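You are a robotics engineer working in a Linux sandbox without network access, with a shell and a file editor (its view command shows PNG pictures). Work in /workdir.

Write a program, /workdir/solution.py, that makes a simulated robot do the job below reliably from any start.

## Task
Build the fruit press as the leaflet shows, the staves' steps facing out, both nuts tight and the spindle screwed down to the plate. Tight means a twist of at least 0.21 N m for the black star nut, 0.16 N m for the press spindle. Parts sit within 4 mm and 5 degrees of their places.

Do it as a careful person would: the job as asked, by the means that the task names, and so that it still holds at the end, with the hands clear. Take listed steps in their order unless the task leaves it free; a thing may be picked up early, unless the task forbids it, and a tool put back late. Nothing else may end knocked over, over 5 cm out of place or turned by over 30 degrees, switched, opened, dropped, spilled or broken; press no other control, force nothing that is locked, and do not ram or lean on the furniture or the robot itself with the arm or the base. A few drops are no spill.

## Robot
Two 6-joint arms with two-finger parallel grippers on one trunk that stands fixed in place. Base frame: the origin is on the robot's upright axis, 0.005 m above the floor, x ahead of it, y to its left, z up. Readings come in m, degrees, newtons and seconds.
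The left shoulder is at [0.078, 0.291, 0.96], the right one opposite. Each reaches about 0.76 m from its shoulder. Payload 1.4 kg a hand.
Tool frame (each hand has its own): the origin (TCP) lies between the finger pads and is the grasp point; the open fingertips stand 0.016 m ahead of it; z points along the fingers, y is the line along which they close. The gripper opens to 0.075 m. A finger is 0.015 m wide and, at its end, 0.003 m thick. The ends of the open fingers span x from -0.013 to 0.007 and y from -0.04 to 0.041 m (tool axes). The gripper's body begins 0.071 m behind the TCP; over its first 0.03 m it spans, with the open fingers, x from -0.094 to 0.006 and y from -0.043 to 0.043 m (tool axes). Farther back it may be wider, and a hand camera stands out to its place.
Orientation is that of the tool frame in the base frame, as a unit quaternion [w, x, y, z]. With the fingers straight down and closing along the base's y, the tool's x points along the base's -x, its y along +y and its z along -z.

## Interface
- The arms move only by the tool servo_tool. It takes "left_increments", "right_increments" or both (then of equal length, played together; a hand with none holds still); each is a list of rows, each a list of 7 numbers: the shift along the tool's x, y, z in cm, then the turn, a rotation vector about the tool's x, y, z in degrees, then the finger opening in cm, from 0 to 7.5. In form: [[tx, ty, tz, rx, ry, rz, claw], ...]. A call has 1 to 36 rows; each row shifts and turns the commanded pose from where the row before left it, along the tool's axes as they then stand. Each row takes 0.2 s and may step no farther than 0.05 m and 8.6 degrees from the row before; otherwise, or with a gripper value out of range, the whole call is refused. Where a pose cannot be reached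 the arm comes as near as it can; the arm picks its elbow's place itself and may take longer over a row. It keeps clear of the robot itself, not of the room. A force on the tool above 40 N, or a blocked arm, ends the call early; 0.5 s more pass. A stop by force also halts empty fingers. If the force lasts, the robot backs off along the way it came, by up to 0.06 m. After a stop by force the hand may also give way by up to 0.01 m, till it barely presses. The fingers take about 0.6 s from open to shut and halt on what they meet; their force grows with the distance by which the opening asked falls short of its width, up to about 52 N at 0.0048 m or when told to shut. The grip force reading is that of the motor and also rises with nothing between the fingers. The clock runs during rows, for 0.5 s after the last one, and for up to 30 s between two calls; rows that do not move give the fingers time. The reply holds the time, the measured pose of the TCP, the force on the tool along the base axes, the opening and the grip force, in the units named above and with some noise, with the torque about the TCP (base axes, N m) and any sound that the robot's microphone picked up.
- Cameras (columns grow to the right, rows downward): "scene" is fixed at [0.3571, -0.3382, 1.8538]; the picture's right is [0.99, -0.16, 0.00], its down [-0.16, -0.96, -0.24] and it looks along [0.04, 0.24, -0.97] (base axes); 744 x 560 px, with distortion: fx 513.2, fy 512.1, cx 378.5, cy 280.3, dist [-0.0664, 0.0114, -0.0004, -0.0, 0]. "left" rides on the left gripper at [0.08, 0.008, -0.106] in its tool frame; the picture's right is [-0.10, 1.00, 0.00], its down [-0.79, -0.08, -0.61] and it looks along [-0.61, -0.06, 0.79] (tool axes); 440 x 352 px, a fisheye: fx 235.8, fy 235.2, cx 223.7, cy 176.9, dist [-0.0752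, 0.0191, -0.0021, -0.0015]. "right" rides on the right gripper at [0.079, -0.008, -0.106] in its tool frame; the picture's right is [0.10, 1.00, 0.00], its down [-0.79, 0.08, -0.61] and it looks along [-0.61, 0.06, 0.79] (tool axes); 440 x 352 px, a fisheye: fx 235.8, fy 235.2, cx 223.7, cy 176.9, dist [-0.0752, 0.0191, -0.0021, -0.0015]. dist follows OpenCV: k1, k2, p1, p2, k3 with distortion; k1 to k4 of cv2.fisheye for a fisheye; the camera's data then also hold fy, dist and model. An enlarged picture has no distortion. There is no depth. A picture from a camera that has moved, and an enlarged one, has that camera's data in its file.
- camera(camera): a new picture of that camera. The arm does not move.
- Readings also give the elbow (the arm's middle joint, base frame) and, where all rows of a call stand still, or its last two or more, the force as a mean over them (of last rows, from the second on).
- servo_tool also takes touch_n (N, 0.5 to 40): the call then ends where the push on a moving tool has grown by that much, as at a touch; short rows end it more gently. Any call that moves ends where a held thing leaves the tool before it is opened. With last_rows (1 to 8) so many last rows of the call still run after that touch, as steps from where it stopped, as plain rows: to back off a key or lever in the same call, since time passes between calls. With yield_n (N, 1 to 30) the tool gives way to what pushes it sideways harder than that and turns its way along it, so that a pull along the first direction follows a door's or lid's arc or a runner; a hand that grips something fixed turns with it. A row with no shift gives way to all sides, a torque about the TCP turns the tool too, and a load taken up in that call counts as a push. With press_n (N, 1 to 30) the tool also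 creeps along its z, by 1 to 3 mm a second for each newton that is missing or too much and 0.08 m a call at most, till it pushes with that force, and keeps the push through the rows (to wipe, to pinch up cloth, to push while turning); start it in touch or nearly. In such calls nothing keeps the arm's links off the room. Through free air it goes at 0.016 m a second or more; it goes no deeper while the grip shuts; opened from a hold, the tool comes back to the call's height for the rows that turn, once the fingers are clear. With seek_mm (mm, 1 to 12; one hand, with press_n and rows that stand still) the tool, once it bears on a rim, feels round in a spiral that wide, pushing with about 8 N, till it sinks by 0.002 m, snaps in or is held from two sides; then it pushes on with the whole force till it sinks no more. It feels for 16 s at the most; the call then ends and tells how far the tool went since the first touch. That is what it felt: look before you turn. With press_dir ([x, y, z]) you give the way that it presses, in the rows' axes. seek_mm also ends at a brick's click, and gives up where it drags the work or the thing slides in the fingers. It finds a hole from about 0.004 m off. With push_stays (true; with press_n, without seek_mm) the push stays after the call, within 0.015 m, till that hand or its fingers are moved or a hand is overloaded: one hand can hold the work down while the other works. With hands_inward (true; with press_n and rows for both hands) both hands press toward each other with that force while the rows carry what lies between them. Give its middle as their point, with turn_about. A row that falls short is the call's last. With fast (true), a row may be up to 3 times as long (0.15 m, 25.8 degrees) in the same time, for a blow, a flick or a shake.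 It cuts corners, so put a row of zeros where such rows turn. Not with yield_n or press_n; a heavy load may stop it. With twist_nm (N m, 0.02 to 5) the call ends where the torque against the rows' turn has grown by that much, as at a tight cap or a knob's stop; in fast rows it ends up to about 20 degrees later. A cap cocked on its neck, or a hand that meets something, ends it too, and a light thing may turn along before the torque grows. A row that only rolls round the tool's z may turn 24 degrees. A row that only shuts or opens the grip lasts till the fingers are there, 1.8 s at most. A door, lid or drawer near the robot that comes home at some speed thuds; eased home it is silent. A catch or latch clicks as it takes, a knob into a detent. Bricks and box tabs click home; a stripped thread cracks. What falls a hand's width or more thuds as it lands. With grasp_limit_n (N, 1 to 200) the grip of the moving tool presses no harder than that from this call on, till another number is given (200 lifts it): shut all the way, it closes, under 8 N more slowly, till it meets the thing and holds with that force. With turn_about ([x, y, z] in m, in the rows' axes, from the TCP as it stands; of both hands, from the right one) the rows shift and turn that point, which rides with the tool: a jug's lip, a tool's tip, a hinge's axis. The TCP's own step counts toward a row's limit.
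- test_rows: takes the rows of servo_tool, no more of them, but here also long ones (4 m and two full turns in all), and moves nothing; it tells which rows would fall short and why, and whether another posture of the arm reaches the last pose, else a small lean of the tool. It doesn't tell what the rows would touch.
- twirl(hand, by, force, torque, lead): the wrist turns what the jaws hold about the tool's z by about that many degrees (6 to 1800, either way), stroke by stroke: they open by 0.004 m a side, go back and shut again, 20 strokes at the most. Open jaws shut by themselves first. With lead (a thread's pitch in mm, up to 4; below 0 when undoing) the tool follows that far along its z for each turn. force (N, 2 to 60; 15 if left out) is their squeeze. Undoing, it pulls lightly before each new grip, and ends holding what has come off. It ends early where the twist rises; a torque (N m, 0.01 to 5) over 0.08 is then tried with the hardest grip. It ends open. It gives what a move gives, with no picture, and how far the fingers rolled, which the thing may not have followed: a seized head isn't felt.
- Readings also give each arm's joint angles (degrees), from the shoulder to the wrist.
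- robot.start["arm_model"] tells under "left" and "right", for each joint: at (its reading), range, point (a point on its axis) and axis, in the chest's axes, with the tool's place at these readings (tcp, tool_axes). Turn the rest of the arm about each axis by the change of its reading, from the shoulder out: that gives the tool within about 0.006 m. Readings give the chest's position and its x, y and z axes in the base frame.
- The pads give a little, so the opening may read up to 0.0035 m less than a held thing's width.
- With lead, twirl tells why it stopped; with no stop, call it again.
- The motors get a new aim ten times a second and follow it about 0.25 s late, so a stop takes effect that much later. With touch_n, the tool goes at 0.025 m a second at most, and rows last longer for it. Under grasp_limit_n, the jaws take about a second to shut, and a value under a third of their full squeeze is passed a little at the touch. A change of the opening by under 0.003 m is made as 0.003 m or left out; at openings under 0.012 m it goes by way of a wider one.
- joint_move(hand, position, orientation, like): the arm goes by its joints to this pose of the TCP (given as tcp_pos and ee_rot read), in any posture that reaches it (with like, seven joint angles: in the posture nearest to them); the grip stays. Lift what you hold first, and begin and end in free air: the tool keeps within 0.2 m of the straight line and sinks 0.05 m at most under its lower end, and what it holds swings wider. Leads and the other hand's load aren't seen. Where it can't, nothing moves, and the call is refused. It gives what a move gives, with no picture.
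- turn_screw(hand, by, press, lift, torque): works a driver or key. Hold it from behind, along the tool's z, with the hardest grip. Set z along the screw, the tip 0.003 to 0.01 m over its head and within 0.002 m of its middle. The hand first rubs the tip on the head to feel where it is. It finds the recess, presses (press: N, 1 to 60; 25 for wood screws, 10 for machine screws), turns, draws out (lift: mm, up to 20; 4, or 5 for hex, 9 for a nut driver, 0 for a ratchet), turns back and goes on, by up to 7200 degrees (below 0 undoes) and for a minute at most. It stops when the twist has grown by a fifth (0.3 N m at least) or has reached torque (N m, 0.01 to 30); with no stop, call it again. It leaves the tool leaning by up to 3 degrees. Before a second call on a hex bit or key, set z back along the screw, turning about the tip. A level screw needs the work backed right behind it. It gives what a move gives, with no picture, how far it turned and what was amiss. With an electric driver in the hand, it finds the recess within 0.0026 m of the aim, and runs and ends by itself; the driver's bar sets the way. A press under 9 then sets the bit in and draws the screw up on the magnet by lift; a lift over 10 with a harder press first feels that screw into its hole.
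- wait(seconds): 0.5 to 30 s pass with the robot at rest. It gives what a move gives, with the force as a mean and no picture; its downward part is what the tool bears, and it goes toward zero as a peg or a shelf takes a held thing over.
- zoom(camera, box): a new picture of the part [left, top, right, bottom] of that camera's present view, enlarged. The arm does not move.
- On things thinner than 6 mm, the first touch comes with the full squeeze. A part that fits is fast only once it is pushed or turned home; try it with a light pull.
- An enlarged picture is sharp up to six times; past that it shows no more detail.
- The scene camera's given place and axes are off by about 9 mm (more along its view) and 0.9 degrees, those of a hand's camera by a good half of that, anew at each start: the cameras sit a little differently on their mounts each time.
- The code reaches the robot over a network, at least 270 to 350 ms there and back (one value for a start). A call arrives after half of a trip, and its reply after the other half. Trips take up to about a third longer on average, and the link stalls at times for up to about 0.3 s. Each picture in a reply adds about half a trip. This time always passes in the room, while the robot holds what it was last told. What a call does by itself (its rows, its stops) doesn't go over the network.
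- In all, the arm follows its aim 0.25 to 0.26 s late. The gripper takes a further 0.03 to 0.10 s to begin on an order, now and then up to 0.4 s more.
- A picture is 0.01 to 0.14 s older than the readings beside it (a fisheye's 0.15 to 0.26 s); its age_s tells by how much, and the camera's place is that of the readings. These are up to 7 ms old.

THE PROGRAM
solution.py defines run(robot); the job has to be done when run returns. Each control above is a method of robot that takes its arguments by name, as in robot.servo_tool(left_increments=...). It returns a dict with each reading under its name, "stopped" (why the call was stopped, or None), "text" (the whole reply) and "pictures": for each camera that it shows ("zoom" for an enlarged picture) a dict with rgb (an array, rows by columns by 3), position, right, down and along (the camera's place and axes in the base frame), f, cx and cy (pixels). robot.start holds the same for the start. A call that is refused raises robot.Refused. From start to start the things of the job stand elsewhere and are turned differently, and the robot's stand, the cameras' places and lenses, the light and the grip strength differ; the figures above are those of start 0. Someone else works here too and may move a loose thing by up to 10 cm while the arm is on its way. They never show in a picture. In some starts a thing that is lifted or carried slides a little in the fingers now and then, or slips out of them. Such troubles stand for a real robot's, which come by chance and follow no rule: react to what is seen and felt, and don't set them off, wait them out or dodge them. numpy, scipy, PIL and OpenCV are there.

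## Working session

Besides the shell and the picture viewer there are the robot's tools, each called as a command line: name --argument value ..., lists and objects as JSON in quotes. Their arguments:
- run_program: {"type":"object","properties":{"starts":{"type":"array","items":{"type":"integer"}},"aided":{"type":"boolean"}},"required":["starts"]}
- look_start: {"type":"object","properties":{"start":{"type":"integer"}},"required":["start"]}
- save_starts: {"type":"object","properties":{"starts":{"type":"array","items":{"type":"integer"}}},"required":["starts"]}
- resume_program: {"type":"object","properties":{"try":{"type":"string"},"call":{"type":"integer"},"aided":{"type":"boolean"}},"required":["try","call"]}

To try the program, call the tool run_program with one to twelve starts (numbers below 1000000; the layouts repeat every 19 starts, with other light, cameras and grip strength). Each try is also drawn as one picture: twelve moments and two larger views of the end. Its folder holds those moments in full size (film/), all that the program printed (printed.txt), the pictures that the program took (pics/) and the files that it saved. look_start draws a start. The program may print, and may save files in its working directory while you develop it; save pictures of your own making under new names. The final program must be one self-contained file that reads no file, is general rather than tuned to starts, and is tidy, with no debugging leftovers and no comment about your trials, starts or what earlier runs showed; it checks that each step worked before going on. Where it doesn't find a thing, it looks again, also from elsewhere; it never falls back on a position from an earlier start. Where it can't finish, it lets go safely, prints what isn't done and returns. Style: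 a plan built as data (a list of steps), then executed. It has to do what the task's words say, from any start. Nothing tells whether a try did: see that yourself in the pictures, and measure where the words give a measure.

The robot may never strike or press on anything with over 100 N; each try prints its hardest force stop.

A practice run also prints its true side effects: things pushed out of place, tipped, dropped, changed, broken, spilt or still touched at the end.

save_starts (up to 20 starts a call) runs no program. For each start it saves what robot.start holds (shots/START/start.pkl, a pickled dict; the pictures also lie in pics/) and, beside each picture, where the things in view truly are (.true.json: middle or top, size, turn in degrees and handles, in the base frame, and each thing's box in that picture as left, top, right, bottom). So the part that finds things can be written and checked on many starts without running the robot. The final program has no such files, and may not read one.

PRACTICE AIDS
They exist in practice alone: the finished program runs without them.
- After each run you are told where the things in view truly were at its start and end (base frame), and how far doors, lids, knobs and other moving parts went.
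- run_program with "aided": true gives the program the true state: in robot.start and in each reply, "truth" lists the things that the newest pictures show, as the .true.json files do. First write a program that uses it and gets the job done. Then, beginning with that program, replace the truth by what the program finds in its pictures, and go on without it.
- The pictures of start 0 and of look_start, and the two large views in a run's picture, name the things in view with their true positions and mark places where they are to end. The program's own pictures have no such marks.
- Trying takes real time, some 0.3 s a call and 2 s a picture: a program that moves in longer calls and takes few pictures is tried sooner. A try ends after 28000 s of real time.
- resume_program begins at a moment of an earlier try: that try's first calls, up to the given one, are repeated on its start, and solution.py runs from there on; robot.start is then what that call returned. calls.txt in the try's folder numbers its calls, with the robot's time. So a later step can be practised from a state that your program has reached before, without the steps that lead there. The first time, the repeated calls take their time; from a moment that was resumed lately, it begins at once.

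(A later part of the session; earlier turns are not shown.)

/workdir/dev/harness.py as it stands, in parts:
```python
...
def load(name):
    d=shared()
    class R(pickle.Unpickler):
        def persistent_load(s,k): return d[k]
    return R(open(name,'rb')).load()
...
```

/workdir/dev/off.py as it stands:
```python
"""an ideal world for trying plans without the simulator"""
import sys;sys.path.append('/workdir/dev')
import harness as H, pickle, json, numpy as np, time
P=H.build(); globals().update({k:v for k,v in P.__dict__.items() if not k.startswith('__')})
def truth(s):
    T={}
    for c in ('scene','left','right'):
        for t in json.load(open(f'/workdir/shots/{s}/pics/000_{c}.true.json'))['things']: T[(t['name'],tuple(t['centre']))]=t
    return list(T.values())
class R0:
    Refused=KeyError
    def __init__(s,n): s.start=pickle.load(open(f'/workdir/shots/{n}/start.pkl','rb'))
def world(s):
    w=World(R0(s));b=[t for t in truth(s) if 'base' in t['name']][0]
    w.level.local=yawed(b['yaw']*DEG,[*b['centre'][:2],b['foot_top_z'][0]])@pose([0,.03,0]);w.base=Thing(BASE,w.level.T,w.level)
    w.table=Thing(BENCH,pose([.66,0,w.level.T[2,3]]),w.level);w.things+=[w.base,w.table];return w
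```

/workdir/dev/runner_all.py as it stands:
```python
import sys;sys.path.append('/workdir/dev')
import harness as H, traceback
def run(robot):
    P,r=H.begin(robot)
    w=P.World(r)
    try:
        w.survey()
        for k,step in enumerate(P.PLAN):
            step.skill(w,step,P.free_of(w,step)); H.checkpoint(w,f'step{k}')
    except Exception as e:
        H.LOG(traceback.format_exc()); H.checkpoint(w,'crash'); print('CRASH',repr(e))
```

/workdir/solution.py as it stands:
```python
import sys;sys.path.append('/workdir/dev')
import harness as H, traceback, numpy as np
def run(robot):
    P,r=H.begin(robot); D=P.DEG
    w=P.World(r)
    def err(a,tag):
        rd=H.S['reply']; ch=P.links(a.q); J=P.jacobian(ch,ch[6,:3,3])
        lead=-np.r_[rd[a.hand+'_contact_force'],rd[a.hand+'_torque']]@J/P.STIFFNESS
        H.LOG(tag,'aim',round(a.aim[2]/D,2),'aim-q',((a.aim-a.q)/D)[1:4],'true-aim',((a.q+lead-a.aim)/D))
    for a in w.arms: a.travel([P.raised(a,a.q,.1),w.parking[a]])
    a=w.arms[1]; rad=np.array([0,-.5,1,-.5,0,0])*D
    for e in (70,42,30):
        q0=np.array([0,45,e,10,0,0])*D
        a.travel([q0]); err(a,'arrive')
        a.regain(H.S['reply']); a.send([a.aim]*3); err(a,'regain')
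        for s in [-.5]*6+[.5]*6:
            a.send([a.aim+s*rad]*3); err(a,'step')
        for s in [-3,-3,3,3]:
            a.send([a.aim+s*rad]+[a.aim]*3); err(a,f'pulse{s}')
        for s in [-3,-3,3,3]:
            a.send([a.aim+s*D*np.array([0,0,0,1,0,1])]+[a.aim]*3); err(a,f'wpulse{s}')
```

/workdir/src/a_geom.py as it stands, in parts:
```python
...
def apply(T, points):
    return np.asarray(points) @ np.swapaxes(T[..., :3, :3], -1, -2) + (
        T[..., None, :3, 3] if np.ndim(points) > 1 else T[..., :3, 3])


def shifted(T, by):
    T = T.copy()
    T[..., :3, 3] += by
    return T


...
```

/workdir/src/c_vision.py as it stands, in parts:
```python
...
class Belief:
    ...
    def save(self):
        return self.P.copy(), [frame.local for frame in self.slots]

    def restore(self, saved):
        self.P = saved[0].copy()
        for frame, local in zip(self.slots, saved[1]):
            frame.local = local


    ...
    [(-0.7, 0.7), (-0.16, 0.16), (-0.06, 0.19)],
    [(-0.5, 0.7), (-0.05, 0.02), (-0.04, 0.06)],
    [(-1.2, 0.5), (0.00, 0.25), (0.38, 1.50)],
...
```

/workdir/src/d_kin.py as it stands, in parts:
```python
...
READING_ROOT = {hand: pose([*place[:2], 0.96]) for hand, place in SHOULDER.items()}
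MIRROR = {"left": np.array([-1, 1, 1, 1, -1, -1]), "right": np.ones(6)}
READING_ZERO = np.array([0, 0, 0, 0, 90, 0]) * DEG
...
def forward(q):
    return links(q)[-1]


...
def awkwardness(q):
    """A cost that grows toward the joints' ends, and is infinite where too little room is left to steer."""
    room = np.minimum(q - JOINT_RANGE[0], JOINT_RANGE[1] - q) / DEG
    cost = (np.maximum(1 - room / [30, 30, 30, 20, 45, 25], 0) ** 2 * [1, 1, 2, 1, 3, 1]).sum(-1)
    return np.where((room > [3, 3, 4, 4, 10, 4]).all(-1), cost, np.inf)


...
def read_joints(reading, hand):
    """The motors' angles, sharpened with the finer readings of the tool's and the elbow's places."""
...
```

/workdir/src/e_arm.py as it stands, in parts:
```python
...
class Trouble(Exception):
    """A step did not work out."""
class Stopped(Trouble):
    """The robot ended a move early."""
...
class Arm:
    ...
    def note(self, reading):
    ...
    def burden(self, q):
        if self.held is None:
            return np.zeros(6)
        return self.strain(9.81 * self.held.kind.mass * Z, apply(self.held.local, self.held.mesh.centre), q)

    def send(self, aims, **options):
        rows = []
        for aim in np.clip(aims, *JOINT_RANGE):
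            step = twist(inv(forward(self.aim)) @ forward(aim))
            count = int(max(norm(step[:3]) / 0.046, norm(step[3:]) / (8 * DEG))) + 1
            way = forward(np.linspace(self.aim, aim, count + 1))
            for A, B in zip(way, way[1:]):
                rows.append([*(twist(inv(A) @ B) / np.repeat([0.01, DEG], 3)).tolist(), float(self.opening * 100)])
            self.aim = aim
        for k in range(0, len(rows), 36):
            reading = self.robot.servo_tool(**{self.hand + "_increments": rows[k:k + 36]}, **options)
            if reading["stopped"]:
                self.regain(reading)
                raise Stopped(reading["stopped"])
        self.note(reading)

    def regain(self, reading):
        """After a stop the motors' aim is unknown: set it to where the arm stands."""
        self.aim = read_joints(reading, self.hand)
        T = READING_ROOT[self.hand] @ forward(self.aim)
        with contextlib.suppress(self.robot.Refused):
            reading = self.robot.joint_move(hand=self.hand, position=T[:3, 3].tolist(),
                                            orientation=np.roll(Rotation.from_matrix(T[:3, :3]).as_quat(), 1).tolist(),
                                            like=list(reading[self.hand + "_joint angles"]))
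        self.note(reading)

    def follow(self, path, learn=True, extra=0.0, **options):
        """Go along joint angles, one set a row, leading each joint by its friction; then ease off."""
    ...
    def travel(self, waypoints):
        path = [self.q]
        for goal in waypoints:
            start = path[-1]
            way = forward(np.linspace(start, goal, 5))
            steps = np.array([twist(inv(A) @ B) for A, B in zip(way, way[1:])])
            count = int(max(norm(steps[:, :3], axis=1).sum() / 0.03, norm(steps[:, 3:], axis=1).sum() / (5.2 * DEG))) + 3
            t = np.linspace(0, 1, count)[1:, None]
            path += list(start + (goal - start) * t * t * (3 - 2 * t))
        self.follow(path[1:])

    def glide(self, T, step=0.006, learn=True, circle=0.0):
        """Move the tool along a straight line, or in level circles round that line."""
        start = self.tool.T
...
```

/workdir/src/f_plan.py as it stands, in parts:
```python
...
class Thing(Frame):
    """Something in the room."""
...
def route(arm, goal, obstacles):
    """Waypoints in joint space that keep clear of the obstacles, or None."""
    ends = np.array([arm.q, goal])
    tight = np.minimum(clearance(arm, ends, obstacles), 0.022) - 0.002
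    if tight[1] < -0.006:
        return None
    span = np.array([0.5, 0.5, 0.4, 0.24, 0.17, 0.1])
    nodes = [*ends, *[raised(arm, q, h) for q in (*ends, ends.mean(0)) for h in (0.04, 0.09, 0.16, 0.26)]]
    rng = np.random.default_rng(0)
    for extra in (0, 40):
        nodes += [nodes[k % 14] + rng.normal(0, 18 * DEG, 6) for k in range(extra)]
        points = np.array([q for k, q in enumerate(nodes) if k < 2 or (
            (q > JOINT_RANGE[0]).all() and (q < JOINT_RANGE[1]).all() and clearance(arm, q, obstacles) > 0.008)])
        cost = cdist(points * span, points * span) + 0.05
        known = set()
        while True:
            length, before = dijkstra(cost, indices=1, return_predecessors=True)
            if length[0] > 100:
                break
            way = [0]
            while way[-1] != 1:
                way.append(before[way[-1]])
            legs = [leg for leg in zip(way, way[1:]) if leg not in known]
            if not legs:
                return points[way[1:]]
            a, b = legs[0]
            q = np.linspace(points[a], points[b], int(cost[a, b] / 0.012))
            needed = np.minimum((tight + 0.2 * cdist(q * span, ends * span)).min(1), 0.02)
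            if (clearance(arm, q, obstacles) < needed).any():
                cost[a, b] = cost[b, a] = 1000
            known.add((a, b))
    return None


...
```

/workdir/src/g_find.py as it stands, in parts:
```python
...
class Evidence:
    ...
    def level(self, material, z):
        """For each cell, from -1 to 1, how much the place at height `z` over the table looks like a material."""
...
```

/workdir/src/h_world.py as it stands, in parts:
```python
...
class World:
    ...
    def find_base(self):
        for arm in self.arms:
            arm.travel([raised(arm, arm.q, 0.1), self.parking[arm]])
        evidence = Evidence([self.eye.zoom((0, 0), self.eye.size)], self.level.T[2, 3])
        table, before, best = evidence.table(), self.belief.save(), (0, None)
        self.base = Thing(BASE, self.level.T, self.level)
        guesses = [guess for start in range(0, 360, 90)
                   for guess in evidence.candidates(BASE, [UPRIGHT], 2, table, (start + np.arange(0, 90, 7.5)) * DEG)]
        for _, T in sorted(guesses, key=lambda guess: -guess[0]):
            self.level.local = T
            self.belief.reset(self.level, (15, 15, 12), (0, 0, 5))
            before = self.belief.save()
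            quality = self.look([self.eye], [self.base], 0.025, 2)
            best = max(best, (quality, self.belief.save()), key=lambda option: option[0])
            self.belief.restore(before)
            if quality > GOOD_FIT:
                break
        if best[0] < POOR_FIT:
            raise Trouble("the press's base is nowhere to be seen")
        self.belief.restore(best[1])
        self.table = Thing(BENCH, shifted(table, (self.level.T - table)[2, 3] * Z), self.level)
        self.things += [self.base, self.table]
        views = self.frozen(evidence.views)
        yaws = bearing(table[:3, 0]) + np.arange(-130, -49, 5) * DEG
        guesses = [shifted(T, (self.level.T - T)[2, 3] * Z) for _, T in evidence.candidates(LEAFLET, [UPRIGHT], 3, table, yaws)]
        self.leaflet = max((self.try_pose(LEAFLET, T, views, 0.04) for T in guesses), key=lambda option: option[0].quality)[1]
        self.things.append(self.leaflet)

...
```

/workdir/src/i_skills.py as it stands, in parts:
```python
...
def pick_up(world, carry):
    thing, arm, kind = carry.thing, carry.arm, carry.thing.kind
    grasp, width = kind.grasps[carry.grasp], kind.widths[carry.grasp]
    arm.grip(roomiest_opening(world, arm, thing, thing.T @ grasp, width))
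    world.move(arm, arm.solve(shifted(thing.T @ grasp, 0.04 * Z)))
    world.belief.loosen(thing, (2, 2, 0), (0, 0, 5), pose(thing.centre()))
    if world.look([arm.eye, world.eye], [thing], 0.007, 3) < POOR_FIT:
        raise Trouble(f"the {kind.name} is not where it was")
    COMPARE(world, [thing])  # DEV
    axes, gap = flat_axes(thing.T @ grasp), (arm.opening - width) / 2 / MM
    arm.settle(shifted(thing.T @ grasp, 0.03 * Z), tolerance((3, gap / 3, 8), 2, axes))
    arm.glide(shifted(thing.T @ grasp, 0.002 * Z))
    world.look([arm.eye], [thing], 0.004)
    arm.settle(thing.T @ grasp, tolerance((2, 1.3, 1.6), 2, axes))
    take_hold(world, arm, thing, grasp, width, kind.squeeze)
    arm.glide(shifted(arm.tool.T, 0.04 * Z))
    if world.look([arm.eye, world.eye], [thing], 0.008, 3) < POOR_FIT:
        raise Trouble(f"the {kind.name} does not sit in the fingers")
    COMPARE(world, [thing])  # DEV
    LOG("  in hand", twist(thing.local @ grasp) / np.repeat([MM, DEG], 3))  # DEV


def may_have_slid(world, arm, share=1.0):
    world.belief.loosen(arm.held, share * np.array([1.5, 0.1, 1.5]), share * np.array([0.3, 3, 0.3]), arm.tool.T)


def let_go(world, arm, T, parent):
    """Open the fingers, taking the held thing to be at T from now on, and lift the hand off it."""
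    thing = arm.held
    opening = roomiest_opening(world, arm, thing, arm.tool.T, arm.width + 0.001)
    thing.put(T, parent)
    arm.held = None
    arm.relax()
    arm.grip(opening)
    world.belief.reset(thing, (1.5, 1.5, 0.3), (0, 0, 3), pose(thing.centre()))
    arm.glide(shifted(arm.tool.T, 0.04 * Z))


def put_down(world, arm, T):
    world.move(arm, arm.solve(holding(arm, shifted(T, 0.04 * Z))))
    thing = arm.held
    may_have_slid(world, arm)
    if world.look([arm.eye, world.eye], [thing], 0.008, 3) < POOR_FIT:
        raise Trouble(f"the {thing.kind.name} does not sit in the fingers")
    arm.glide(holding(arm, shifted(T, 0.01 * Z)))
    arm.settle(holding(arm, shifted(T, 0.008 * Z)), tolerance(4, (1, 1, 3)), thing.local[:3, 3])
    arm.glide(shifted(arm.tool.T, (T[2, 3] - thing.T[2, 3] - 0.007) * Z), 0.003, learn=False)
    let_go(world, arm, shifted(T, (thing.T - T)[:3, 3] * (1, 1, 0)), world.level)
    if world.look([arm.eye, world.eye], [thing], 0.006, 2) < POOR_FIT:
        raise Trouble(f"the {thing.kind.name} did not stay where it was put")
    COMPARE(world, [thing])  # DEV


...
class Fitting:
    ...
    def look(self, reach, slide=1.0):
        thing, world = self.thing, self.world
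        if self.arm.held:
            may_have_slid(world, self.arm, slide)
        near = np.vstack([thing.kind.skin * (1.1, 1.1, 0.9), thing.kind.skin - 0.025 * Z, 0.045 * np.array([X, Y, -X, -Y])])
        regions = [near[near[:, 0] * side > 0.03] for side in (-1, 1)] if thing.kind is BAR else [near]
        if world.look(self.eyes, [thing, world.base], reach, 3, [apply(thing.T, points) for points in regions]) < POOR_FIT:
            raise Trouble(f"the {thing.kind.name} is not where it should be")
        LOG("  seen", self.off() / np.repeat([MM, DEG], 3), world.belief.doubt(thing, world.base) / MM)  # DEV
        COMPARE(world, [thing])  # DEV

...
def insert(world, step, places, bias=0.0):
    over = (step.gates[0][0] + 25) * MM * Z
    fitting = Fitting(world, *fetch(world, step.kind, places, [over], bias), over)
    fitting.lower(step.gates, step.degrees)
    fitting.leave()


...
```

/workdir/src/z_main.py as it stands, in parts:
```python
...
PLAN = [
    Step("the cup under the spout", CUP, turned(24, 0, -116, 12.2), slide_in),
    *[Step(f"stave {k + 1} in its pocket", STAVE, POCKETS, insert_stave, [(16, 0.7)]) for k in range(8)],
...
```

run_program --starts '[14]'

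```text
start 14: the program ran to its end; ended at 125 s after 71 calls; force stops 0; side effects: none; picture: runs/021_start14/film.png
truly, at the start (base frame, m): fruit press base middle [0.618, -0.067, 0.84], turned -89.0 degrees; white juice cup middle [0.451, -0.161, 0.754], turned 172.0 degrees; oak stave middle [0.546, 0.226, 0.784], turned -84.0 degrees; oak stave middle [0.404, 0.364, 0.784], turned -154.0 degrees; oak stave middle [0.431, -0.012, 0.784], turned -171.0 degrees; oak stave middle [0.387, 0.284, 0.784], turned -3.0 degrees; oak stave middle [0.541, 0.394, 0.784], turned 71.0 degrees; oak stave middle [0.49, 0.236, 0.792], turned -89.0 degrees; oak stave middle [0.548, 0.343, 0.784], turned 135.0 degrees; oak stave middle [0.461, 0.03, 0.784], turned -155.0 degrees; wide black hoop middle [0.675, 0.185, 0.745], turned -87.0 degrees; narrow steel hoop middle [0.673, -0.311, 0.745], turned 108.0 degrees; oak pressing plate middle [0.508, -0.28, 0.785], turned -95.0 degrees; red crossbar middle [0.395, -0.451, 0.748], turned 77.0 degrees; black star nut middle [0.385, 0.072, 0.745], turned 152.0 degrees; black star nut middle [0.411, -0.076, 0.745], turned -110.0 degrees
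truly, at the end (base frame, m): fruit press base middle [0.618, -0.067, 0.84], turned -89.0 degrees; white juice cup middle [0.451, -0.161, 0.754], turned 172.0 degrees; oak stave middle [0.546, 0.226, 0.784], turned -84.0 degrees; oak stave middle [0.404, 0.364, 0.784], turned -154.0 degrees; oak stave middle [0.431, -0.012, 0.784], turned -171.0 degrees; oak stave middle [0.387, 0.284, 0.784], turned -3.0 degrees; oak stave middle [0.541, 0.394, 0.784], turned 71.0 degrees; oak stave middle [0.49, 0.236, 0.792], turned -89.0 degrees; oak stave middle [0.548, 0.343, 0.784], turned 135.0 degrees; oak stave middle [0.461, 0.03, 0.784], turned -155.0 degrees; wide black hoop middle [0.675, 0.185, 0.745], turned -87.0 degrees; narrow steel hoop middle [0.673, -0.311, 0.745], turned 108.0 degrees; oak pressing plate middle [0.508, -0.28, 0.785], turned -95.0 degrees; red crossbar middle [0.395, -0.451, 0.748], turned 77.0 degrees; black star nut middle [0.385, 0.072, 0.745], turned 152.0 degrees; black star nut middle [0.411, -0.076, 0.745], turned -110.0 degrees
```

```bash
cd /workdir && ./lg 021_start14 '!!'
```

```text
[3 17] arrive aim 70.0 aim-q [0.14 -0.21 -0.22] true-aim [0.11 -0.55 -0.17 -1.37 -0.04 0.15]
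[5 19] regain aim 70.21 aim-q [0.02 -0.02 0. ] true-aim [-0.02 -0.16 -0.03 -0.11 0.16 -0.13]
[6 21] step aim 69.71 aim-q [0.24 -0.5 0.25] true-aim [-0.01 -0.03 0.42 -1.33 0.17 0.08]
[7 22] step aim 69.21 aim-q [0.48 -1. 0.51] true-aim [-0.46 -0.87 0.1 -5.45 0.94 -0.37]
[8 24] step aim 68.71 aim-q [0.73 -1.5 0.76] true-aim [0.27 -1.42 -0.16 -9.93 -0.49 0.19]
[9 25] step aim 68.21 aim-q [1.02 -1.38 1. ] true-aim [-0.03 -1.45 -0.34 -11.18 0.21 -0.2 ]
[10 27] step aim 67.71 aim-q [1.23 -1.67 1.29] true-aim [0.72 -2.21 -0.39 -12.48 -1.23 0.37]
[11 28] step aim 67.21 aim-q [1.49 -1.69 1.42] true-aim [-0.07 -2.36 -0.35 -12.74 0.32 -0.14]
[12 30] step aim 67.71 aim-q [1.24 -1.19 1.17] true-aim [-0.18 -2.06 -0.9 -12.85 0.7 -0.14]
[13 31] step aim 68.21 aim-q [0.99 -0.69 0.92] true-aim [0.16 -1.15 -0.13 -5.89 -0.12 0.13]
[14 33] step aim 68.71 aim-q [0.74 -0.19 0.67] true-aim [0.31 -0.42 -0.22 -3.91 -0.53 0.19]
[15 34] step aim 69.21 aim-q [0.5 0.31 0.42] true-aim [-0.17 0.04 -0.05 0.19 0.59 -0.19]
[16 36] step aim 69.71 aim-q [0.26 0.82 0.17] true-aim [0.17 0.34 -0.14 2.94 -0.32 -0.02]
[17 37] step aim 70.21 aim-q [0.04 1.3 -0.08] true-aim [-0.19 0.75 -0.13 5.99 0.31 -0.07]
[18 39] pulse-3 aim 70.21 aim-q [0.01 1.21 -0.09] true-aim [-0.1 0.93 0.23 7.53 0.37 -0.11]
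[19 41] pulse-3 aim 70.21 aim-q [0.03 1.11 -0.06] true-aim [0.18 0.8 0.23 6.99 -0.44 0.29]
[20 42] pulse3 aim 70.21 aim-q [0.05 -1.13 -0.11] true-aim [0.46 -1.03 -0.2 -6.42 -0.91 0.45]
[21 44] pulse3 aim 70.21 aim-q [0.03 -1.13 -0.11] true-aim [-0.2 -0.84 -0.02 -5.54 0.27 -0.18]
[22 46] wpulse-3 aim 70.21 aim-q [-0.01 -0.61 0.2 ] true-aim [0.09 -0.53 -0.76 -7.78 0.09 -0.48]
[23 47] wpulse-3 aim 70.21 aim-q [0.02 -0.61 0.23] true-aim [0.16 -0.51 -0.1 -3.86 0.21 -0.49]
[24 49] wpulse3 aim 70.21 aim-q [-0.01 -0.41 -0.71] true-aim [-0.15 -1.17 -1.65 -10.1 0.58 0.44]
[25 51] wpulse3 aim 70.21 aim-q [0.03 -0.43 -0.9 ] true-aim [-0.28 -0.68 -0.41 -3.32 0.66 0.34]
[26 54] arrive aim 42.0 aim-q [0.57 0.02 0.52] true-aim [0.2 0.2 0.96 5.22 -0.64 -0.16]
[28 57] regain aim 41.98 aim-q [0.03 -0.03 0.06] true-aim [-0.37 -0.02 0.03 -0.16 0.63 -0.18]
[29 58] step aim 41.48 aim-q [0.28 -0.53 0.31] true-aim [-0.22 -0.19 0.63 0.25 0.59 -0.04]
[30 60] step aim 40.98 aim-q [0.52 -1.04 0.56] true-aim [0.36 -0.93 0.09 -7.1 -0.84 0.36]
[31 61] step aim 40.48 aim-q [0.79 -1.4 0.85] true-aim [-0.14 -1.92 -0.58 -13.49 0.32 0.16]
[32 63] step aim 39.98 aim-q [1.05 -1.31 1.08] true-aim [0.33 -1.86 -0.4 -12.55 -0.46 0.39]
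[33 64] step aim 39.48 aim-q [1.31 -0.93 1.1 ] true-aim [-0.23 -2.15 -0.96 -14.08 0.63 -0.01]
[34 66] step aim 38.98 aim-q [1.41 -0.82 1.18] true-aim [-0.2 -2.17 -1.07 -14.43 0.54 0.07]
[35 67] step aim 39.48 aim-q [1.16 -0.32 0.93] true-aim [-0.23 -2.11 -1.66 -14.35 0.53 -0.19]
[36 69] step aim 39.98 aim-q [0.9 0.28 0.59] true-aim [0.13 -0.49 -0.26 -1.57 0.11 0.16]
[37 70] step aim 40.48 aim-q [0.65 0.79 0.34] true-aim [-0.04 0.15 -0.41 0.39 0.2 0.08]
[38 72] step aim 40.98 aim-q [0.4 1.29 0.1 ] true-aim [0.1 0.24 -0.58 3.95 0.01 0.07]
[39 73] step aim 41.48 aim-q [0.14 0.96 -0.17] true-aim [-0. 0.97 0.42 8.1 -0. 0.18]
[40 75] step aim 41.98 aim-q [-0.11 1.46 -0.42] true-aim [0.57 0.94 -0.24 7.94 -1.08 0.37]
[41 76] pulse-3 aim 41.98 aim-q [-0.09 1.39 -0.4 ] true-aim [0.4 0.94 -1.05 0.65 -0.53 0.43]
[42 78] pulse-3 aim 41.98 aim-q [-0.11 0.3 -0.48] true-aim [0.36 0.59 0.7 7.17 -0.73 0.59]
[43 80] pulse3 aim 41.98 aim-q [-0.09 -1.17 -0.26] true-aim [0.29 -0.85 -0.13 -7.53 -0.53 0.36]
[44 81] pulse3 aim 41.98 aim-q [-0.09 -1.35 -0.15] true-aim [0.29 -0.48 0.82 -2.38 -0.51 0.04]
[45 83] wpulse-3 aim 41.98 aim-q [-0.13 -1.21 0.39] true-aim [-0.29 -0.22 0.97 -1.29 0.34 -0.37]
[46 85] wpulse-3 aim 41.98 aim-q [-0.11 -1.22 0.59] true-aim [-0.1 -0.96 -0.11 -8.07 -0.12 -0.49]
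[47 86] wpulse3 aim 41.98 aim-q [-0.09 -0.78 -0.57] true-aim [-0.2 -0.51 0.44 -0.6 0.15 0.44]
[48 88] wpulse3 aim 41.98 aim-q [-0.09 -0.54 -0.95] true-aim [0.34 -0.74 -0.95 -8.8 -0.74 0.74]
[49 91] arrive aim 30.0 aim-q [-0.13 0.5 1.03] true-aim [-0.21 0.69 0.32 4.92 0.39 0.07]
[51 93] regain aim 29.5 aim-q [0.15 0.01 0.07] true-aim [-0.04 -0.69 -0.63 -3.89 -0.01 -0.07]
[52 95] step aim 29.0 aim-q [0.4 -0.49 0.32] true-aim [0.1 -0.79 -0.09 -4.39 -0.21 0.22]
[53 96] step aim 28.5 aim-q [0.68 -1.09 0.66] true-aim [0.2 -1.42 -0.1 -9.16 -0.4 0.16]
[54 98] step aim 28.0 aim-q [0.93 -1.59 0.91] true-aim [-0. -1.82 0.33 -9.51 0.07 -0.06]
[55 99] step aim 27.5 aim-q [1.18 -2.08 1.16] true-aim [0.18 -1.96 0.84 -10.09 -0.26 -0.09]
[56 101] step aim 27.0 aim-q [1.26 -0.21 0.81] true-aim [0.07 -1.7 -0.77 -8.87 -0.34 0.06]
[57 102] step aim 26.5 aim-q [1.51 -0.71 1.06] true-aim [-0.12 -1.43 0.09 -7.67 0.03 -0.16]
[58 104] step aim 27.0 aim-q [1.26 -0.21 0.81] true-aim [-0.05 -1.36 -0.59 -8.52 0.06 -0.14]
[59 105] step aim 27.5 aim-q [1.01 0.29 0.56] true-aim [0.16 -0.94 -0.94 -7.38 -0.15 0.18]
[60 107] step aim 28.0 aim-q [0.71 0.89 0.3 ] true-aim [0.11 -0.64 -1.23 -4.03 -0.06 -0.14]
[61 108] step aim 28.5 aim-q [0.29 -0.03 -0.14] true-aim [0.12 0.5 0.97 6.28 -0.27 0.06]
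[62 110] step aim 29.0 aim-q [0.04 0.47 -0.39] true-aim [0.39 0.67 0.42 6.47 -0.71 0.32]
[63 111] step aim 29.5 aim-q [-0.22 -0.29 -0.63] true-aim [-0.29 0.26 0.59 3.36 0.55 -0.21]
[64 113] pulse-3 aim 29.5 aim-q [-0.2 0.08 -0.54] true-aim [0.14 -0.01 -0.14 0.68 -0.5 0.27]
[65 114] pulse-3 aim 29.5 aim-q [-0.17 0.9 -0.62] true-aim [-0.44 0.56 -0.3 5.09 0.62 -0.34]
[66 116] pulse3 aim 29.5 aim-q [-0.16 -1.3 -0.33] true-aim [0.62 -1.29 -0.18 -8.37 -1.25 0.45]
[67 118] pulse3 aim 29.5 aim-q [-0.16 -0.79 -0.32] true-aim [0.11 -0.65 -0.33 -7.39 -0.45 0.01]
[68 120] wpulse-3 aim 29.5 aim-q [-0.07 0.61 -0.2 ] true-aim [0.21 -0.62 -1.7 -7.65 -0.31 -0.25]
[69 121] wpulse-3 aim 29.5 aim-q [-0.09 0.69 -0.11] true-aim [0.25 -0.17 -1.33 -5.18 -0.59 -0.42]
[70 123] wpulse3 aim 29.5 aim-q [-0.1 0.66 -0.96] true-aim [-0.02 -0.22 -1.28 -4.08 -0.1 0.18]
[71 125] wpulse3 aim 29.5 aim-q [-0.87 4.02 -2.21] true-aim [-0.12 0.64 -4.83 -5.52 -0. 0.49]
```

```bash
cd /workdir && python - <<'E'
import re
def sub(f,a,b):
    s=open(f).read(); assert s.count(a)==1,(f,a,s.count(a)); open(f,'w').write(s.replace(a,b))
sub('src/f_plan.py','''    for extra in (0, 40):
''','''    for extra, slope, wide in ((0, 0.2, 0.02), (0, 0.03, 0.02), (40, 0.03, 0.016), (40, 0, 0.008)):
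''')
sub('src/f_plan.py','(tight + 0.2 * cdist(q * span, ends * span)).min(1), 0.02)','(tight + slope * cdist(q * span, ends * span)).min(1), wide)')
sub('src/d_kin.py','* [1, 1, 2, 1, 3, 1]','* [1, 1, 4, 1, 3, 1]')
sub('src/e_arm.py','''                self.regain(reading)
                raise Stopped(reading["stopped"])''','''                self.note(reading)
                self.regain()
                raise Stopped(reading["stopped"])''')
sub('src/e_arm.py','''    def regain(self, reading):
        """After a stop the motors' aim is unknown: set it to where the arm stands."""
        self.aim = read_joints(reading, self.hand)
        T = READING_ROOT[self.hand] @ forward(self.aim)
        with contextlib.suppress(self.robot.Refused):
            reading = self.robot.joint_move(hand=self.hand, position=T[:3, 3].tolist(),
                                            orientation=np.roll(Rotation.from_matrix(T[:3, :3]).as_quat(), 1).tolist(),
                                            like=list(reading[self.hand + "_joint angles"]))
        self.note(reading)
''','''    def regain(self):
        """Set the motors' aim to where the arm stands: it drifts over many rows, and is unknown after a stop."""
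        self.aim = self.q + self.burden(self.q)
        T = READING_ROOT[self.hand] @ forward(self.aim)
        with contextlib.suppress(self.robot.Refused):
            self.note(self.robot.joint_move(
                hand=self.hand, position=T[:3, 3].tolist(), orientation=np.roll(Rotation.from_matrix(T[:3, :3]).as_quat(), 1).tolist(),
                like=np.insert((self.aim * MIRROR[self.hand] + READING_ZERO) / DEG, 2, 0).tolist()))
''')
sub('src/e_arm.py','''        self.follow(path[1:])

    def glide''','''        self.follow(path[1:])
        self.regain()

    def glide''')
sub('src/i_skills.py','''def let_go(''','''def inspect(world, arm, eyes, bodies, reach, share=1.0, regions=None):
    """See how the held thing sits in the fingers, allowing for ever larger slides."""
    before, best = world.belief.save(), (0, None)
    for share, reach, tries in ((share, reach, 2), (6, 0.018, 8)):
        may_have_slid(world, arm, share)
        best = max(best, (world.look(eyes, bodies, reach, tries, regions), world.belief.save()), key=lambda option: option[0])
        world.belief.restore(before)
        if best[0] > GOOD_FIT - 0.05:
            break
    if best[0] < POOR_FIT:
        raise Trouble(f"the {arm.held.kind.name} does not sit in the fingers")
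    world.belief.restore(best[1])


def let_go(''')
sub('src/i_skills.py','''    if world.look([arm.eye, world.eye], [thing], 0.008, 3) < POOR_FIT:
        raise Trouble(f"the {kind.name} does not sit in the fingers")
''','''    inspect(world, arm, [arm.eye, world.eye], [thing], 0.008)
''')
sub('src/i_skills.py','''    may_have_slid(world, arm)
    if world.look([arm.eye, world.eye], [thing], 0.008, 3) < POOR_FIT:
        raise Trouble(f"the {thing.kind.name} does not sit in the fingers")
''','''    inspect(world, arm, [arm.eye, world.eye], [thing], 0.008)
''')
sub('src/i_skills.py','''        if self.arm.held:
            may_have_slid(world, self.arm, slide)
''','')
sub('src/i_skills.py','''        if world.look(self.eyes, [thing, world.base], reach, 3, [apply(thing.T, points) for points in regions]) < POOR_FIT:
''','''        regions = [apply(thing.T, points) for points in regions]
        if self.arm.held:
            inspect(world, self.arm, self.eyes, [thing, world.base], reach, slide, regions)
        elif world.look(self.eyes, [thing, world.base], reach, 3, regions) < POOR_FIT:
''')
E
cat > dev/ed.py <<'E'
def sub(f,a,b):
    f='/workdir/src/'+f if '/' not in f else f
    s=open(f).read(); assert s.count(a)==1,(f,a,s.count(a)); open(f,'w').write(s.replace(a,b))
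E
cp dev/runner_all.py solution.py; ls runs/019_start0/o | sed -n 20,60p | tr '\n' ' '; ./lg 019_start0 settle | grep -A32 "plan cup"
```

```text
0066_020.jpg 0076_021.jpg 0079_022.jpg 0084_023.jpg 0089_024.jpg 0096_025.jpg 0096_026.jpg 0096_027.jpg 0100_028.jpg 0100_029.jpg 0100_030.jpg 0104_031.jpg 0104_032.jpg 0104_033.jpg 0108_034.jpg 0108_035.jpg 0108_036.jpg 0114_037.jpg 0114_038.jpg 0114_039.jpg 0118_040.jpg 0121_041.jpg 0125_042.jpg 0131_043.jpg 0143_044.jpg 0152_045.jpg 0157_046.jpg 0163_047.jpg 0168_048.jpg 0171_049.jpg 0175_050.jpg 0180_051.jpg 0189_052.jpg 0198_053.jpg 0203_054.jpg 0209_055.jpg 0214_056.jpg 0218_057.jpg 0224_058.jpg 0231_059.jpg 0243_060.jpg [72 114] plan cup 0.2 [(0), (2)] right 67 lean 36 2
[76 146] fit 2 (0.78, 156)
[76 146] truth cup [-0. -1.3 -0.1] yaw 3.3 tilt 0.0 0 true z 0
[79 152] fit 1 (0.66, 166)
[81 157] gripped cup 56.0 55.2
[84 160] fit 2 (0.64, 165)
[84 160] truth cup [1.7 1.1 -0.3] yaw 3.4 tilt 1.0 0 true z 39
[84 160] in hand [-2.43 0.13 2.4 -0.31 0.59 0.2 ]
[86 176] watch inf [((1.8958616020755408), (1))] 0.383 0.47
[89 176] fit 3 (0.66, 409) (0.76, 552)
[89 176] seen [-12.91 -21.95 42.92 0.65 0.82 0.13] 0.479
[89 176] truth cup [1.1 0.2 -1.9] yaw 2.5 tilt 1.0 1 true z 56
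[96 187] fit 3 (0.48, 277) (0.75, 598)
[96 187] fit 3 (0.48, 278) (0.74, 596)
[96 187] fit 3 (0.48, 279) (0.74, 597)
[96 187] seen [-0.72 2.14 1.71 -0.15 0.37 0. ] 0.433
[96 187] truth cup [0.1 -0.2 -2.1] yaw 3.3 tilt 0.4 0 true z 16
[100 192] fit 3 (0.49, 270) (0.74, 593)
[100 192] fit 3 (0.49, 277) (0.73, 599)
[100 192] fit 3 (0.5, 271) (0.74, 595)
[100 192] seen [-1.13 1.93 1.75 -0.22 0.52 0.09] 0.398
[100 192] truth cup [-0.2 0.1 -2. ] yaw 2.4 tilt 0.6 0 true z 16
[104 196] fit 3 (0.49, 349) (0.73, 603)
[104 196] fit 3 (0.48, 348) (0.74, 594)
[104 196] fit 3 (0.49, 339) (0.73, 598)
[104 196] seen [-1.36 2.02 1.76 -0.42 0.4 0.24] 0.381
[104 196] truth cup [-0.1 0.4 -2. ] yaw 2.6 tilt 0.6 0 true z 16
[108 200] fit 3 (0.49, 340) (0.75, 601)
[108 200] fit 3 (0.49, 345) (0.75, 601)
[108 200] fit 3 (0.48, 349) (0.75, 603)
[108 200] seen [-1. 1.85 2.02 -0.92 0.37 0.34] 0.374
[108 200] truth cup [-0. 0.1 -2.8] yaw 2.7 tilt 1.0 1 true z 16
[114 208] fit 3 (0.6, 349) (0.75, 600)
```

View /workdir/runs/019_start0/o/0108_034.jpg

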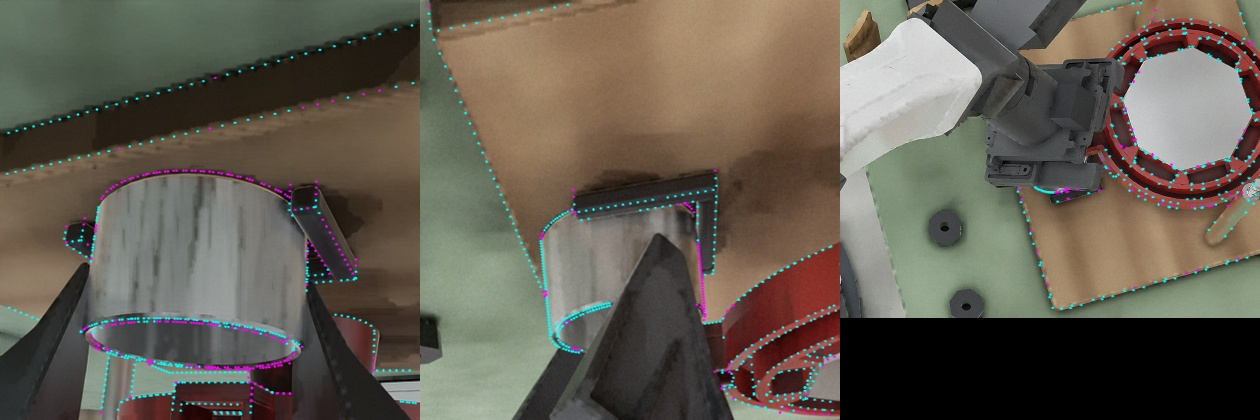

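```bash
cd /workdir && cat runs/019_start*/log.txt | grep "truth stave" | sed 's/.*stave \[//; s/\]//' | awk '{k=($NF<5)?"table":($NF==62)?"pocket":($NF<55)?"lifted":"over"; n[k]++; s[k]+=$3; q[k]+=$3*$3; e[k]+=$1*$1+$2*$2} END{for(k in n) print k,n[k],s[k]/n[k],sqrt(q[k]/n[k]-(s[k]/n[k])^2),sqrt(e[k]/n[k])}'; cat runs/019_start*/log.txt | grep "in hand" | sed 's/.*hand//' | head -40 | awk '{printf "%s", $0; if(NR%3==0) print ""}'; python - <<'E'
import json
for t in json.load(open('/workdir/shots/0/pics/000_scene.true.json'))['things']:
    if 'stave' not in t['name']: print({k:v for k,v in t.items() if k not in('box',)})
E
```

```text
table 21 0.0238095 0.511678 1.99523
over 96 -1.44479 0.800113 0.74169
lifted 22 -0.0590909 0.411935 2.2323
pocket 32 -1.76563 0.561588 0.802924
 [-2.43  0.13  2.4  -0.31  0.59  0.2 ] [ 0.05 -0.08  0.55  0.1  -0.36 -0.09] [ 0.88 -0.02  0.3  -0.37 -0.13  0.28]
 [ 0.46  0.03 -0.41 -0.35 -1.31  0.63] [ 0.01 -0.04  0.28 -0.03 -0.31  0.34] [-0.55 -0.07 -1.27  0.13  0.09  0.4 ]
 [-0.42  0.01  0.59  0.05 -0.53  0.35] [ 0.28 -0.1   0.14 -0.6  -0.47  0.37] [-0.23  0.05 -0.78  0.38  0.53  0.18]
 [-0.17  0.06  0.62 -0.08 -0.26  0.02] [ 0.09  0.    0.68 -0.25 -1.2   1.27] [ 0.25  0.11  0.4  -0.07  1.37  0.1 ]
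 [ 0.72  0.13  1.17  0.22 -0.54  0.21] [ 0.1  -0.24  0.31  0.37  1.19 -0.13] [-0.64 -0.03 -0.12 -0.19 -0.36  0.49]
 [ 0.05 -0.2  -1.06  0.71 -0.03 -1.17] [ 0.19 -0.02  0.78  0.1  -0.33  0.13] [ 1.06  0.11 -1.32 -0.03 -1.18  0.26]
 [-1.19 -0.17  2.75  0.05  0.2   0.03] [ 0.24  0.2  -0.5  -0.24  0.   -0.02] [-1.25  0.15  2.03 -0.01 -0.28  0.02]
 [ 0.57  0.01 -0.69  0.52  0.16 -0.84] [ 0.7  -0.1   0.82 -0.34  0.06 -0.04] [-1.11  0.18 -0.52  0.31  0.03 -0.48]
 [-0.83 -0.12 -0.43 -0.37 -0.85  0.68]{'name': 'fruit press base', 'centre': [0.561, -0.039, 0.839], 'size': [0.25, 0.24, 0.207], 'yaw': -84.0, 'tilt': 0, 'foot_top_z': [0.735, 0.942]}
{'name': 'white juice cup', 'centre': [0.406, -0.288, 0.752], 'size': [0.056, 0.056, 0.034], 'yaw': 168.0, 'tilt': 0, 'foot_top_z': [0.735, 0.769]}
{'name': 'wide black hoop', 'centre': [0.594, 0.218, 0.743], 'size': [0.182, 0.139, 0.016], 'yaw': -90.0, 'tilt': 0, 'foot_top_z': [0.735, 0.751]}
{'name': 'narrow steel hoop', 'centre': [0.665, -0.31, 0.743], 'size': [0.173, 0.13, 0.016], 'yaw': -81.0, 'tilt': 0, 'foot_top_z': [0.735, 0.751]}
{'name': 'oak pressing plate', 'centre': [0.509, -0.286, 0.783], 'size': [0.099, 0.099, 0.096], 'yaw': 98.0, 'tilt': 0, 'foot_top_z': [0.735, 0.831]}
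{'name': 'red crossbar', 'centre': [0.592, -0.483, 0.746], 'size': [0.236, 0.03, 0.022], 'yaw': 177.0, 'tilt': 0, 'foot_top_z': [0.735, 0.757]}
{'name': 'black star nut', 'centre': [0.381, -0.16, 0.743], 'size': [0.03, 0.03, 0.016], 'yaw': -113.0, 'tilt': 0, 'foot_top_z': [0.735, 0.751]}
{'name': 'black star nut', 'centre': [0.374, -0.089, 0.743], 'size': [0.03, 0.03, 0.016], 'yaw': 11.0, 'tilt': 0, 'foot_top_z': [0.735, 0.751]}
```

```bash
cd /workdir/dev && python - <<'E'
from ed import sub
sub('c_vision.py','[(-0.5, 0.7), (-0.05, 0.02), (-0.04, 0.06)]','[(-0.85, 0.7), (-0.05, 0.05), (-0.04, 0.09)]')
sub('h_world.py','self.base = Thing(BASE, self.level.T, self.level)','self.base = Thing(BASE, shifted(self.level.T, 1.8 * MM * Z), self.level)')
sub('z_main.py','-116, 12.2)','-115, 14.2)')
E
cat det.py; time python det.py 2>&1 | cut -c1-200
```

```text
from off import *
import glob
from multiprocessing import Pool
loud='-v' in sys.argv
if not loud: P.LOG=lambda *a:None
def one(a):
    if a.isdigit(): s=int(a); f=f'/workdir/dev/sv/{s}.pkl'
    else: f=glob.glob(a+'/ck/*survey.pkl')[0];s=int(a.split('start')[1])
    w,views,_=H.load(f);t=time.process_time()
    w.things=[x for x in w.things if x.kind not in dict(STOCK)]
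    w.fit_table(views)
    w.take_stock(views)
    R=H.compare(w,w.things,truth(s),print if loud else lambda *a:None) if s<76 else []
    print(a,len(views),round(time.process_time()-t,1),'missing',[(k.name,w.missing(k)) for k,_ in STOCK if w.missing(k)],'off',[(th.kind.name,e.round().tolist(),round(y)) for th,t,e,y in R if norm(e)>4.5 or (abs(y)>6 and th.kind.turns<9)],flush=True)
    if '-p' in sys.argv: H.sheet([H.overlay(v,size=400,bodies=w.things[1:]) for v in views[-16:]],4,'v/a.png')
    if a.isdigit(): H.dump((w,None,0),f'/workdir/dev/sv/w{s}.pkl')
args=[a for a in sys.argv[1:] if a[0]!='-'] or [str(s) for s in range(19)]
if len(args)==1: one(args[0])
else: Pool(2).map(one,args,1)
0 25 18.7 missing [] off []
1 26 20.8 missing [] off []
2 26 17.2 missing [] off []
3 29 17.9 missing [] off [('steel hoop', [-3.0, 1.0, 0.0], -9)]
4 25 15.4 missing [] off []
5 29 17.2 missing [] off []
6 28 15.0 missing [] off []
7 29 24.5 missing [('crossbar', 1)] off [('nut', [-1.0, 0.0, 0.0], -19), ('stave', [-0.0, 1.0, -5.0], 0)]
8 29 17.8 missing [] off []
9 27 19.2 missing [] off [('nut', [-1.0, -1.0, 0.0], 22)]
10 26 16.7 missing [] off [('steel hoop', [-7.0, 2.0, 0.0], 1)]
11 26 16.3 missing [] off []
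12 29 17.3 missing [] off [('nut', [-2.0, 0.0, 0.0], 13)]
13 26 16.6 missing [] off [('steel hoop', [-2.0, 1.0, 0.0], 7)]
14 26 15.2 missing [] off []
16 26 15.9 missing [] off []
15 28 19.5 missing [('crossbar', 1)] off []
17 26 18.0 missing [] off []
18 25 17.8 missing [] off []
real	2m53.866s
user	5m37.405s
sys	0m2.061s
```

run_program --starts '[0,3,9,14]' --aided true

```text
start 0: the program ran to its end; ended at 1145 s after 734 calls; force stops 0; side effects: none; picture: runs/022_start0/film.png
truly, at the start (base frame, m): fruit press base middle [0.561, -0.039, 0.839], turned -84.0 degrees; white juice cup middle [0.406, -0.288, 0.752], turned 168.0 degrees; oak stave middle [0.403, 0.362, 0.783], turned 146.0 degrees; oak stave middle [0.39, 0.087, 0.783], turned 12.0 degrees; oak stave middle [0.331, 0.073, 0.783], turned -130.0 degrees; oak stave middle [0.322, 0.203, 0.783], turned 155.0 degrees; oak stave middle [0.534, 0.353, 0.783], turned -41.0 degrees; oak stave middle [0.493, 0.198, 0.783], turned 101.0 degrees; oak stave middle [0.403, 0.036, 0.783], turned -81.0 degrees; oak stave middle [0.317, 0.252, 0.783], turned 161.0 degrees; wide black hoop middle [0.594, 0.218, 0.743], turned -90.0 degrees; narrow steel hoop middle [0.665, -0.31, 0.743], turned -81.0 degrees; oak pressing plate middle [0.509, -0.286, 0.783], turned 98.0 degrees; red crossbar middle [0.592, -0.483, 0.746], turned 177.0 degrees; black star nut middle [0.381, -0.16, 0.743], turned -113.0 degrees; black star nut middle [0.374, -0.089, 0.743], turned 11.0 degrees
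truly, at the end (base frame, m): fruit press base middle [0.561, -0.039, 0.839], turned -84.0 degrees; white juice cup middle [0.477, -0.047, 0.768], turned 99.0 degrees; oak stave middle [0.555, -0.081, 0.845], turned 141.0 degrees; oak stave middle [0.649, -0.029, 0.845], turned -83.0 degrees; oak stave middle [0.597, -0.093, 0.845], turned -174.0 degrees; oak stave middle [0.585, 0.022, 0.845], turned 6.0 degrees; oak stave middle [0.636, -0.073, 0.845], turned -130.0 degrees; oak stave middle [0.533, -0.043, 0.845], turned 96.0 degrees; oak stave middle [0.627, 0.009, 0.845], turned -39.0 degrees; oak stave middle [0.546, 0.001, 0.845], turned 51.0 degrees; wide black hoop middle [0.592, -0.035, 0.821], turned -174.0 degrees; narrow steel hoop middle [0.592, -0.033, 0.878], turned -174.0 degrees; oak pressing plate middle [0.592, -0.034, 0.861], turned 104.0 degrees; red crossbar middle [0.591, -0.035, 0.926], turned -84.0 degrees; black star nut middle [0.381, -0.16, 0.743], turned -113.0 degrees; black star nut middle [0.374, -0.089, 0.743], turned 11.0 degrees

start 3: the program ran to its end; ended at 1038 s after 595 calls; force stops 0; side effects: none; picture: runs/022_start3/film.png
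truly, at the start (base frame, m): fruit press base middle [0.586, -0.2, 0.845], turned -98.0 degrees; white juice cup middle [0.343, -0.27, 0.759], turned 26.0 degrees; oak stave middle [0.363, -0.005, 0.789], turned -43.0 degrees; oak stave middle [0.56, 0.225, 0.789], turned 168.0 degrees; oak stave middle [0.361, 0.112, 0.789], turned -120.0 degrees; oak stave middle [0.401, 0.233, 0.789], turned -90.0 degrees; oak stave middle [0.519, 0.127, 0.789], turned 128.0 degrees; oak stave middle [0.345, 0.056, 0.789], turned -161.0 degrees; oak stave middle [0.497, 0.221, 0.789], turned 82.0 degrees; oak stave middle [0.509, 0.025, 0.789], turned 103.0 degrees; wide black hoop middle [0.625, 0.067, 0.75], turned -88.0 degrees; narrow steel hoop middle [0.61, -0.55, 0.75], turned -173.0 degrees; oak pressing plate middle [0.447, -0.413, 0.79], turned -85.0 degrees; red crossbar middle [0.347, -0.506, 0.753], turned -92.0 degrees; black star nut middle [0.396, -0.062, 0.75], turned -52.0 degrees; black star nut middle [0.364, -0.142, 0.75], turned 116.0 degrees
truly, at the end (base frame, m): fruit press base middle [0.587, -0.2, 0.845], turned -99.0 degrees; white juice cup middle [0.503, -0.187, 0.775], turned 68.0 degrees; oak stave middle [0.559, -0.196, 0.851], turned 81.0 degrees; oak stave middle [0.664, -0.169, 0.851], turned -53.0 degrees; oak stave middle [0.651, -0.252, 0.851], turned -144.0 degrees; oak stave middle [0.57, -0.239, 0.851], turned 126.0 degrees; oak stave middle [0.674, -0.214, 0.851], turned -99.0 degrees; oak stave middle [0.608, -0.263, 0.851], turned 171.0 degrees; oak stave middle [0.582, -0.158, 0.851], turned 36.0 degrees; oak stave middle [0.626, -0.147, 0.851], turned -8.0 degrees; wide black hoop middle [0.685, -0.017, 0.75], turned -35.0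 degrees; narrow steel hoop middle [0.61, -0.55, 0.75], turned -173.0 degrees; oak pressing plate middle [0.447, -0.413, 0.79], turned -85.0 degrees; red crossbar middle [0.347, -0.506, 0.753], turned -92.0 degrees; black star nut middle [0.396, -0.062, 0.75], turned -52.0 degrees; black star nut middle [0.364, -0.142, 0.75], turned 116.0 degrees
CRASH Stopped('stopped in row 27 (right hand): the held thing left the tool; the commanded pose is now the measured one')

start 9: the program ran to its end; ended at 1397 s after 828 calls; force stops 0; side effects: none; picture: runs/022_start9/film.png
truly, at the start (base frame, m): fruit press base middle [0.578, -0.07, 0.836], turned -93.0 degrees; white juice cup middle [0.399, -0.114, 0.75], turned 165.0 degrees; oak stave middle [0.45, 0.35, 0.78], turned -65.0 degrees; oak stave middle [0.386, 0.173, 0.78], turned -16.0 degrees; oak stave middle [0.417, 0.065, 0.78], turned 6.0 degrees; oak stave middle [0.503, 0.359, 0.78], turned -85.0 degrees; oak stave middle [0.557, 0.172, 0.78], turned 91.0 degrees; oak stave middle [0.544, 0.116, 0.78], turned 96.0 degrees; oak stave middle [0.406, 0.02, 0.78], turned -7.0 degrees; oak stave middle [0.573, 0.329, 0.78], turned -30.0 degrees; wide black hoop middle [0.661, 0.198, 0.741], turned -97.0 degrees; narrow steel hoop middle [0.688, -0.427, 0.741], turned 137.0 degrees; oak pressing plate middle [0.47, -0.281, 0.781], turned -75.0 degrees; red crossbar middle [0.367, -0.303, 0.744], turned -93.0 degrees; black star nut middle [0.37, 0.114, 0.741], turned -50.0 degrees; black star nut middle [0.37, -0.044, 0.741], turned -102.0 degrees
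truly, at the end (base frame, m): fruit press base middle [0.578, -0.07, 0.836], turned -93.0 degrees; white juice cup middle [0.494, -0.065, 0.766], turned 107.0 degrees; oak stave middle [0.605, -0.129, 0.842], turned 177.0 degrees; oak stave middle [0.652, -0.033, 0.842], turned -49.0 degrees; oak stave middle [0.667, -0.075, 0.842], turned -93.0 degrees; oak stave middle [0.647, -0.115, 0.842], turned -139.0 degrees; oak stave middle [0.55, -0.069, 0.842], turned 87.0 degrees; oak stave middle [0.565, -0.111, 0.842], turned 132.0 degrees; oak stave middle [0.611, -0.013, 0.842], turned -4.0 degrees; oak stave middle [0.569, -0.029, 0.842], turned 42.0 degrees; wide black hoop middle [0.609, -0.072, 0.819], turned 177.0 degrees; narrow steel hoop middle [0.608, -0.072, 0.876], turned 178.0 degrees; oak pressing plate middle [0.61, -0.073, 0.859], turned -63.0 degrees; red crossbar middle [0.609, -0.072, 0.924], turned -93.0 degrees; black star nut middle [0.37, 0.114, 0.741], turned -50.0 degrees; black star nut middle [0.37, -0.044, 0.741], turned -102.0 degrees

start 14: the program ran to its end; ended at 1665 s after 1011 calls; force stops 0; side effects: none; picture: runs/022_start14/film.png
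truly, at the start (base frame, m): fruit press base middle [0.618, -0.067, 0.84], turned -89.0 degrees; white juice cup middle [0.451, -0.161, 0.754], turned 172.0 degrees; oak stave middle [0.546, 0.226, 0.784], turned -84.0 degrees; oak stave middle [0.404, 0.364, 0.784], turned -154.0 degrees; oak stave middle [0.431, -0.012, 0.784], turned -171.0 degrees; oak stave middle [0.387, 0.284, 0.784], turned -3.0 degrees; oak stave middle [0.541, 0.394, 0.784], turned 71.0 degrees; oak stave middle [0.49, 0.236, 0.792], turned -89.0 degrees; oak stave middle [0.548, 0.343, 0.784], turned 135.0 degrees; oak stave middle [0.461, 0.03, 0.784], turned -155.0 degrees; wide black hoop middle [0.675, 0.185, 0.745], turned -87.0 degrees; narrow steel hoop middle [0.673, -0.311, 0.745], turned 108.0 degrees; oak pressing plate middle [0.508, -0.28, 0.785], turned -95.0 degrees; red crossbar middle [0.395, -0.451, 0.748], turned 77.0 degrees; black star nut middle [0.385, 0.072, 0.745], turned 152.0 degrees; black star nut middle [0.411, -0.076, 0.745], turned -110.0 degrees
truly, at the end (base frame, m): fruit press base middle [0.618, -0.067, 0.84], turned -89.0 degrees; white juice cup middle [0.531, -0.067, 0.77], turned 84.0 degrees; oak stave middle [0.707, -0.065, 0.846], turned -89.0 degrees; oak stave middle [0.647, -0.008, 0.846], turned 2.0 degrees; oak stave middle [0.608, -0.108, 0.847], turned 135.0 degrees; oak stave middle [0.688, -0.024, 0.846], turned -42.0 degrees; oak stave middle [0.591, -0.067, 0.847], turned 91.0 degrees; oak stave middle [0.689, -0.107, 0.846], turned -134.0 degrees; oak stave middle [0.607, -0.027, 0.847], turned 47.0 degrees; oak stave middle [0.648, -0.125, 0.846], turned -180.0 degrees; wide black hoop middle [0.648, -0.068, 0.823],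 turned 1.0 degrees; narrow steel hoop middle [0.652, -0.067, 0.88], turned 179.0 degrees; oak pressing plate middle [0.651, -0.065, 0.863], turned -96.0 degrees; red crossbar middle [0.647, -0.066, 0.928], turned 91.0 degrees; black star nut middle [0.385, 0.072, 0.745], turned 152.0 degrees; black star nut middle [0.411, -0.076, 0.745], turned -110.0 degrees
```

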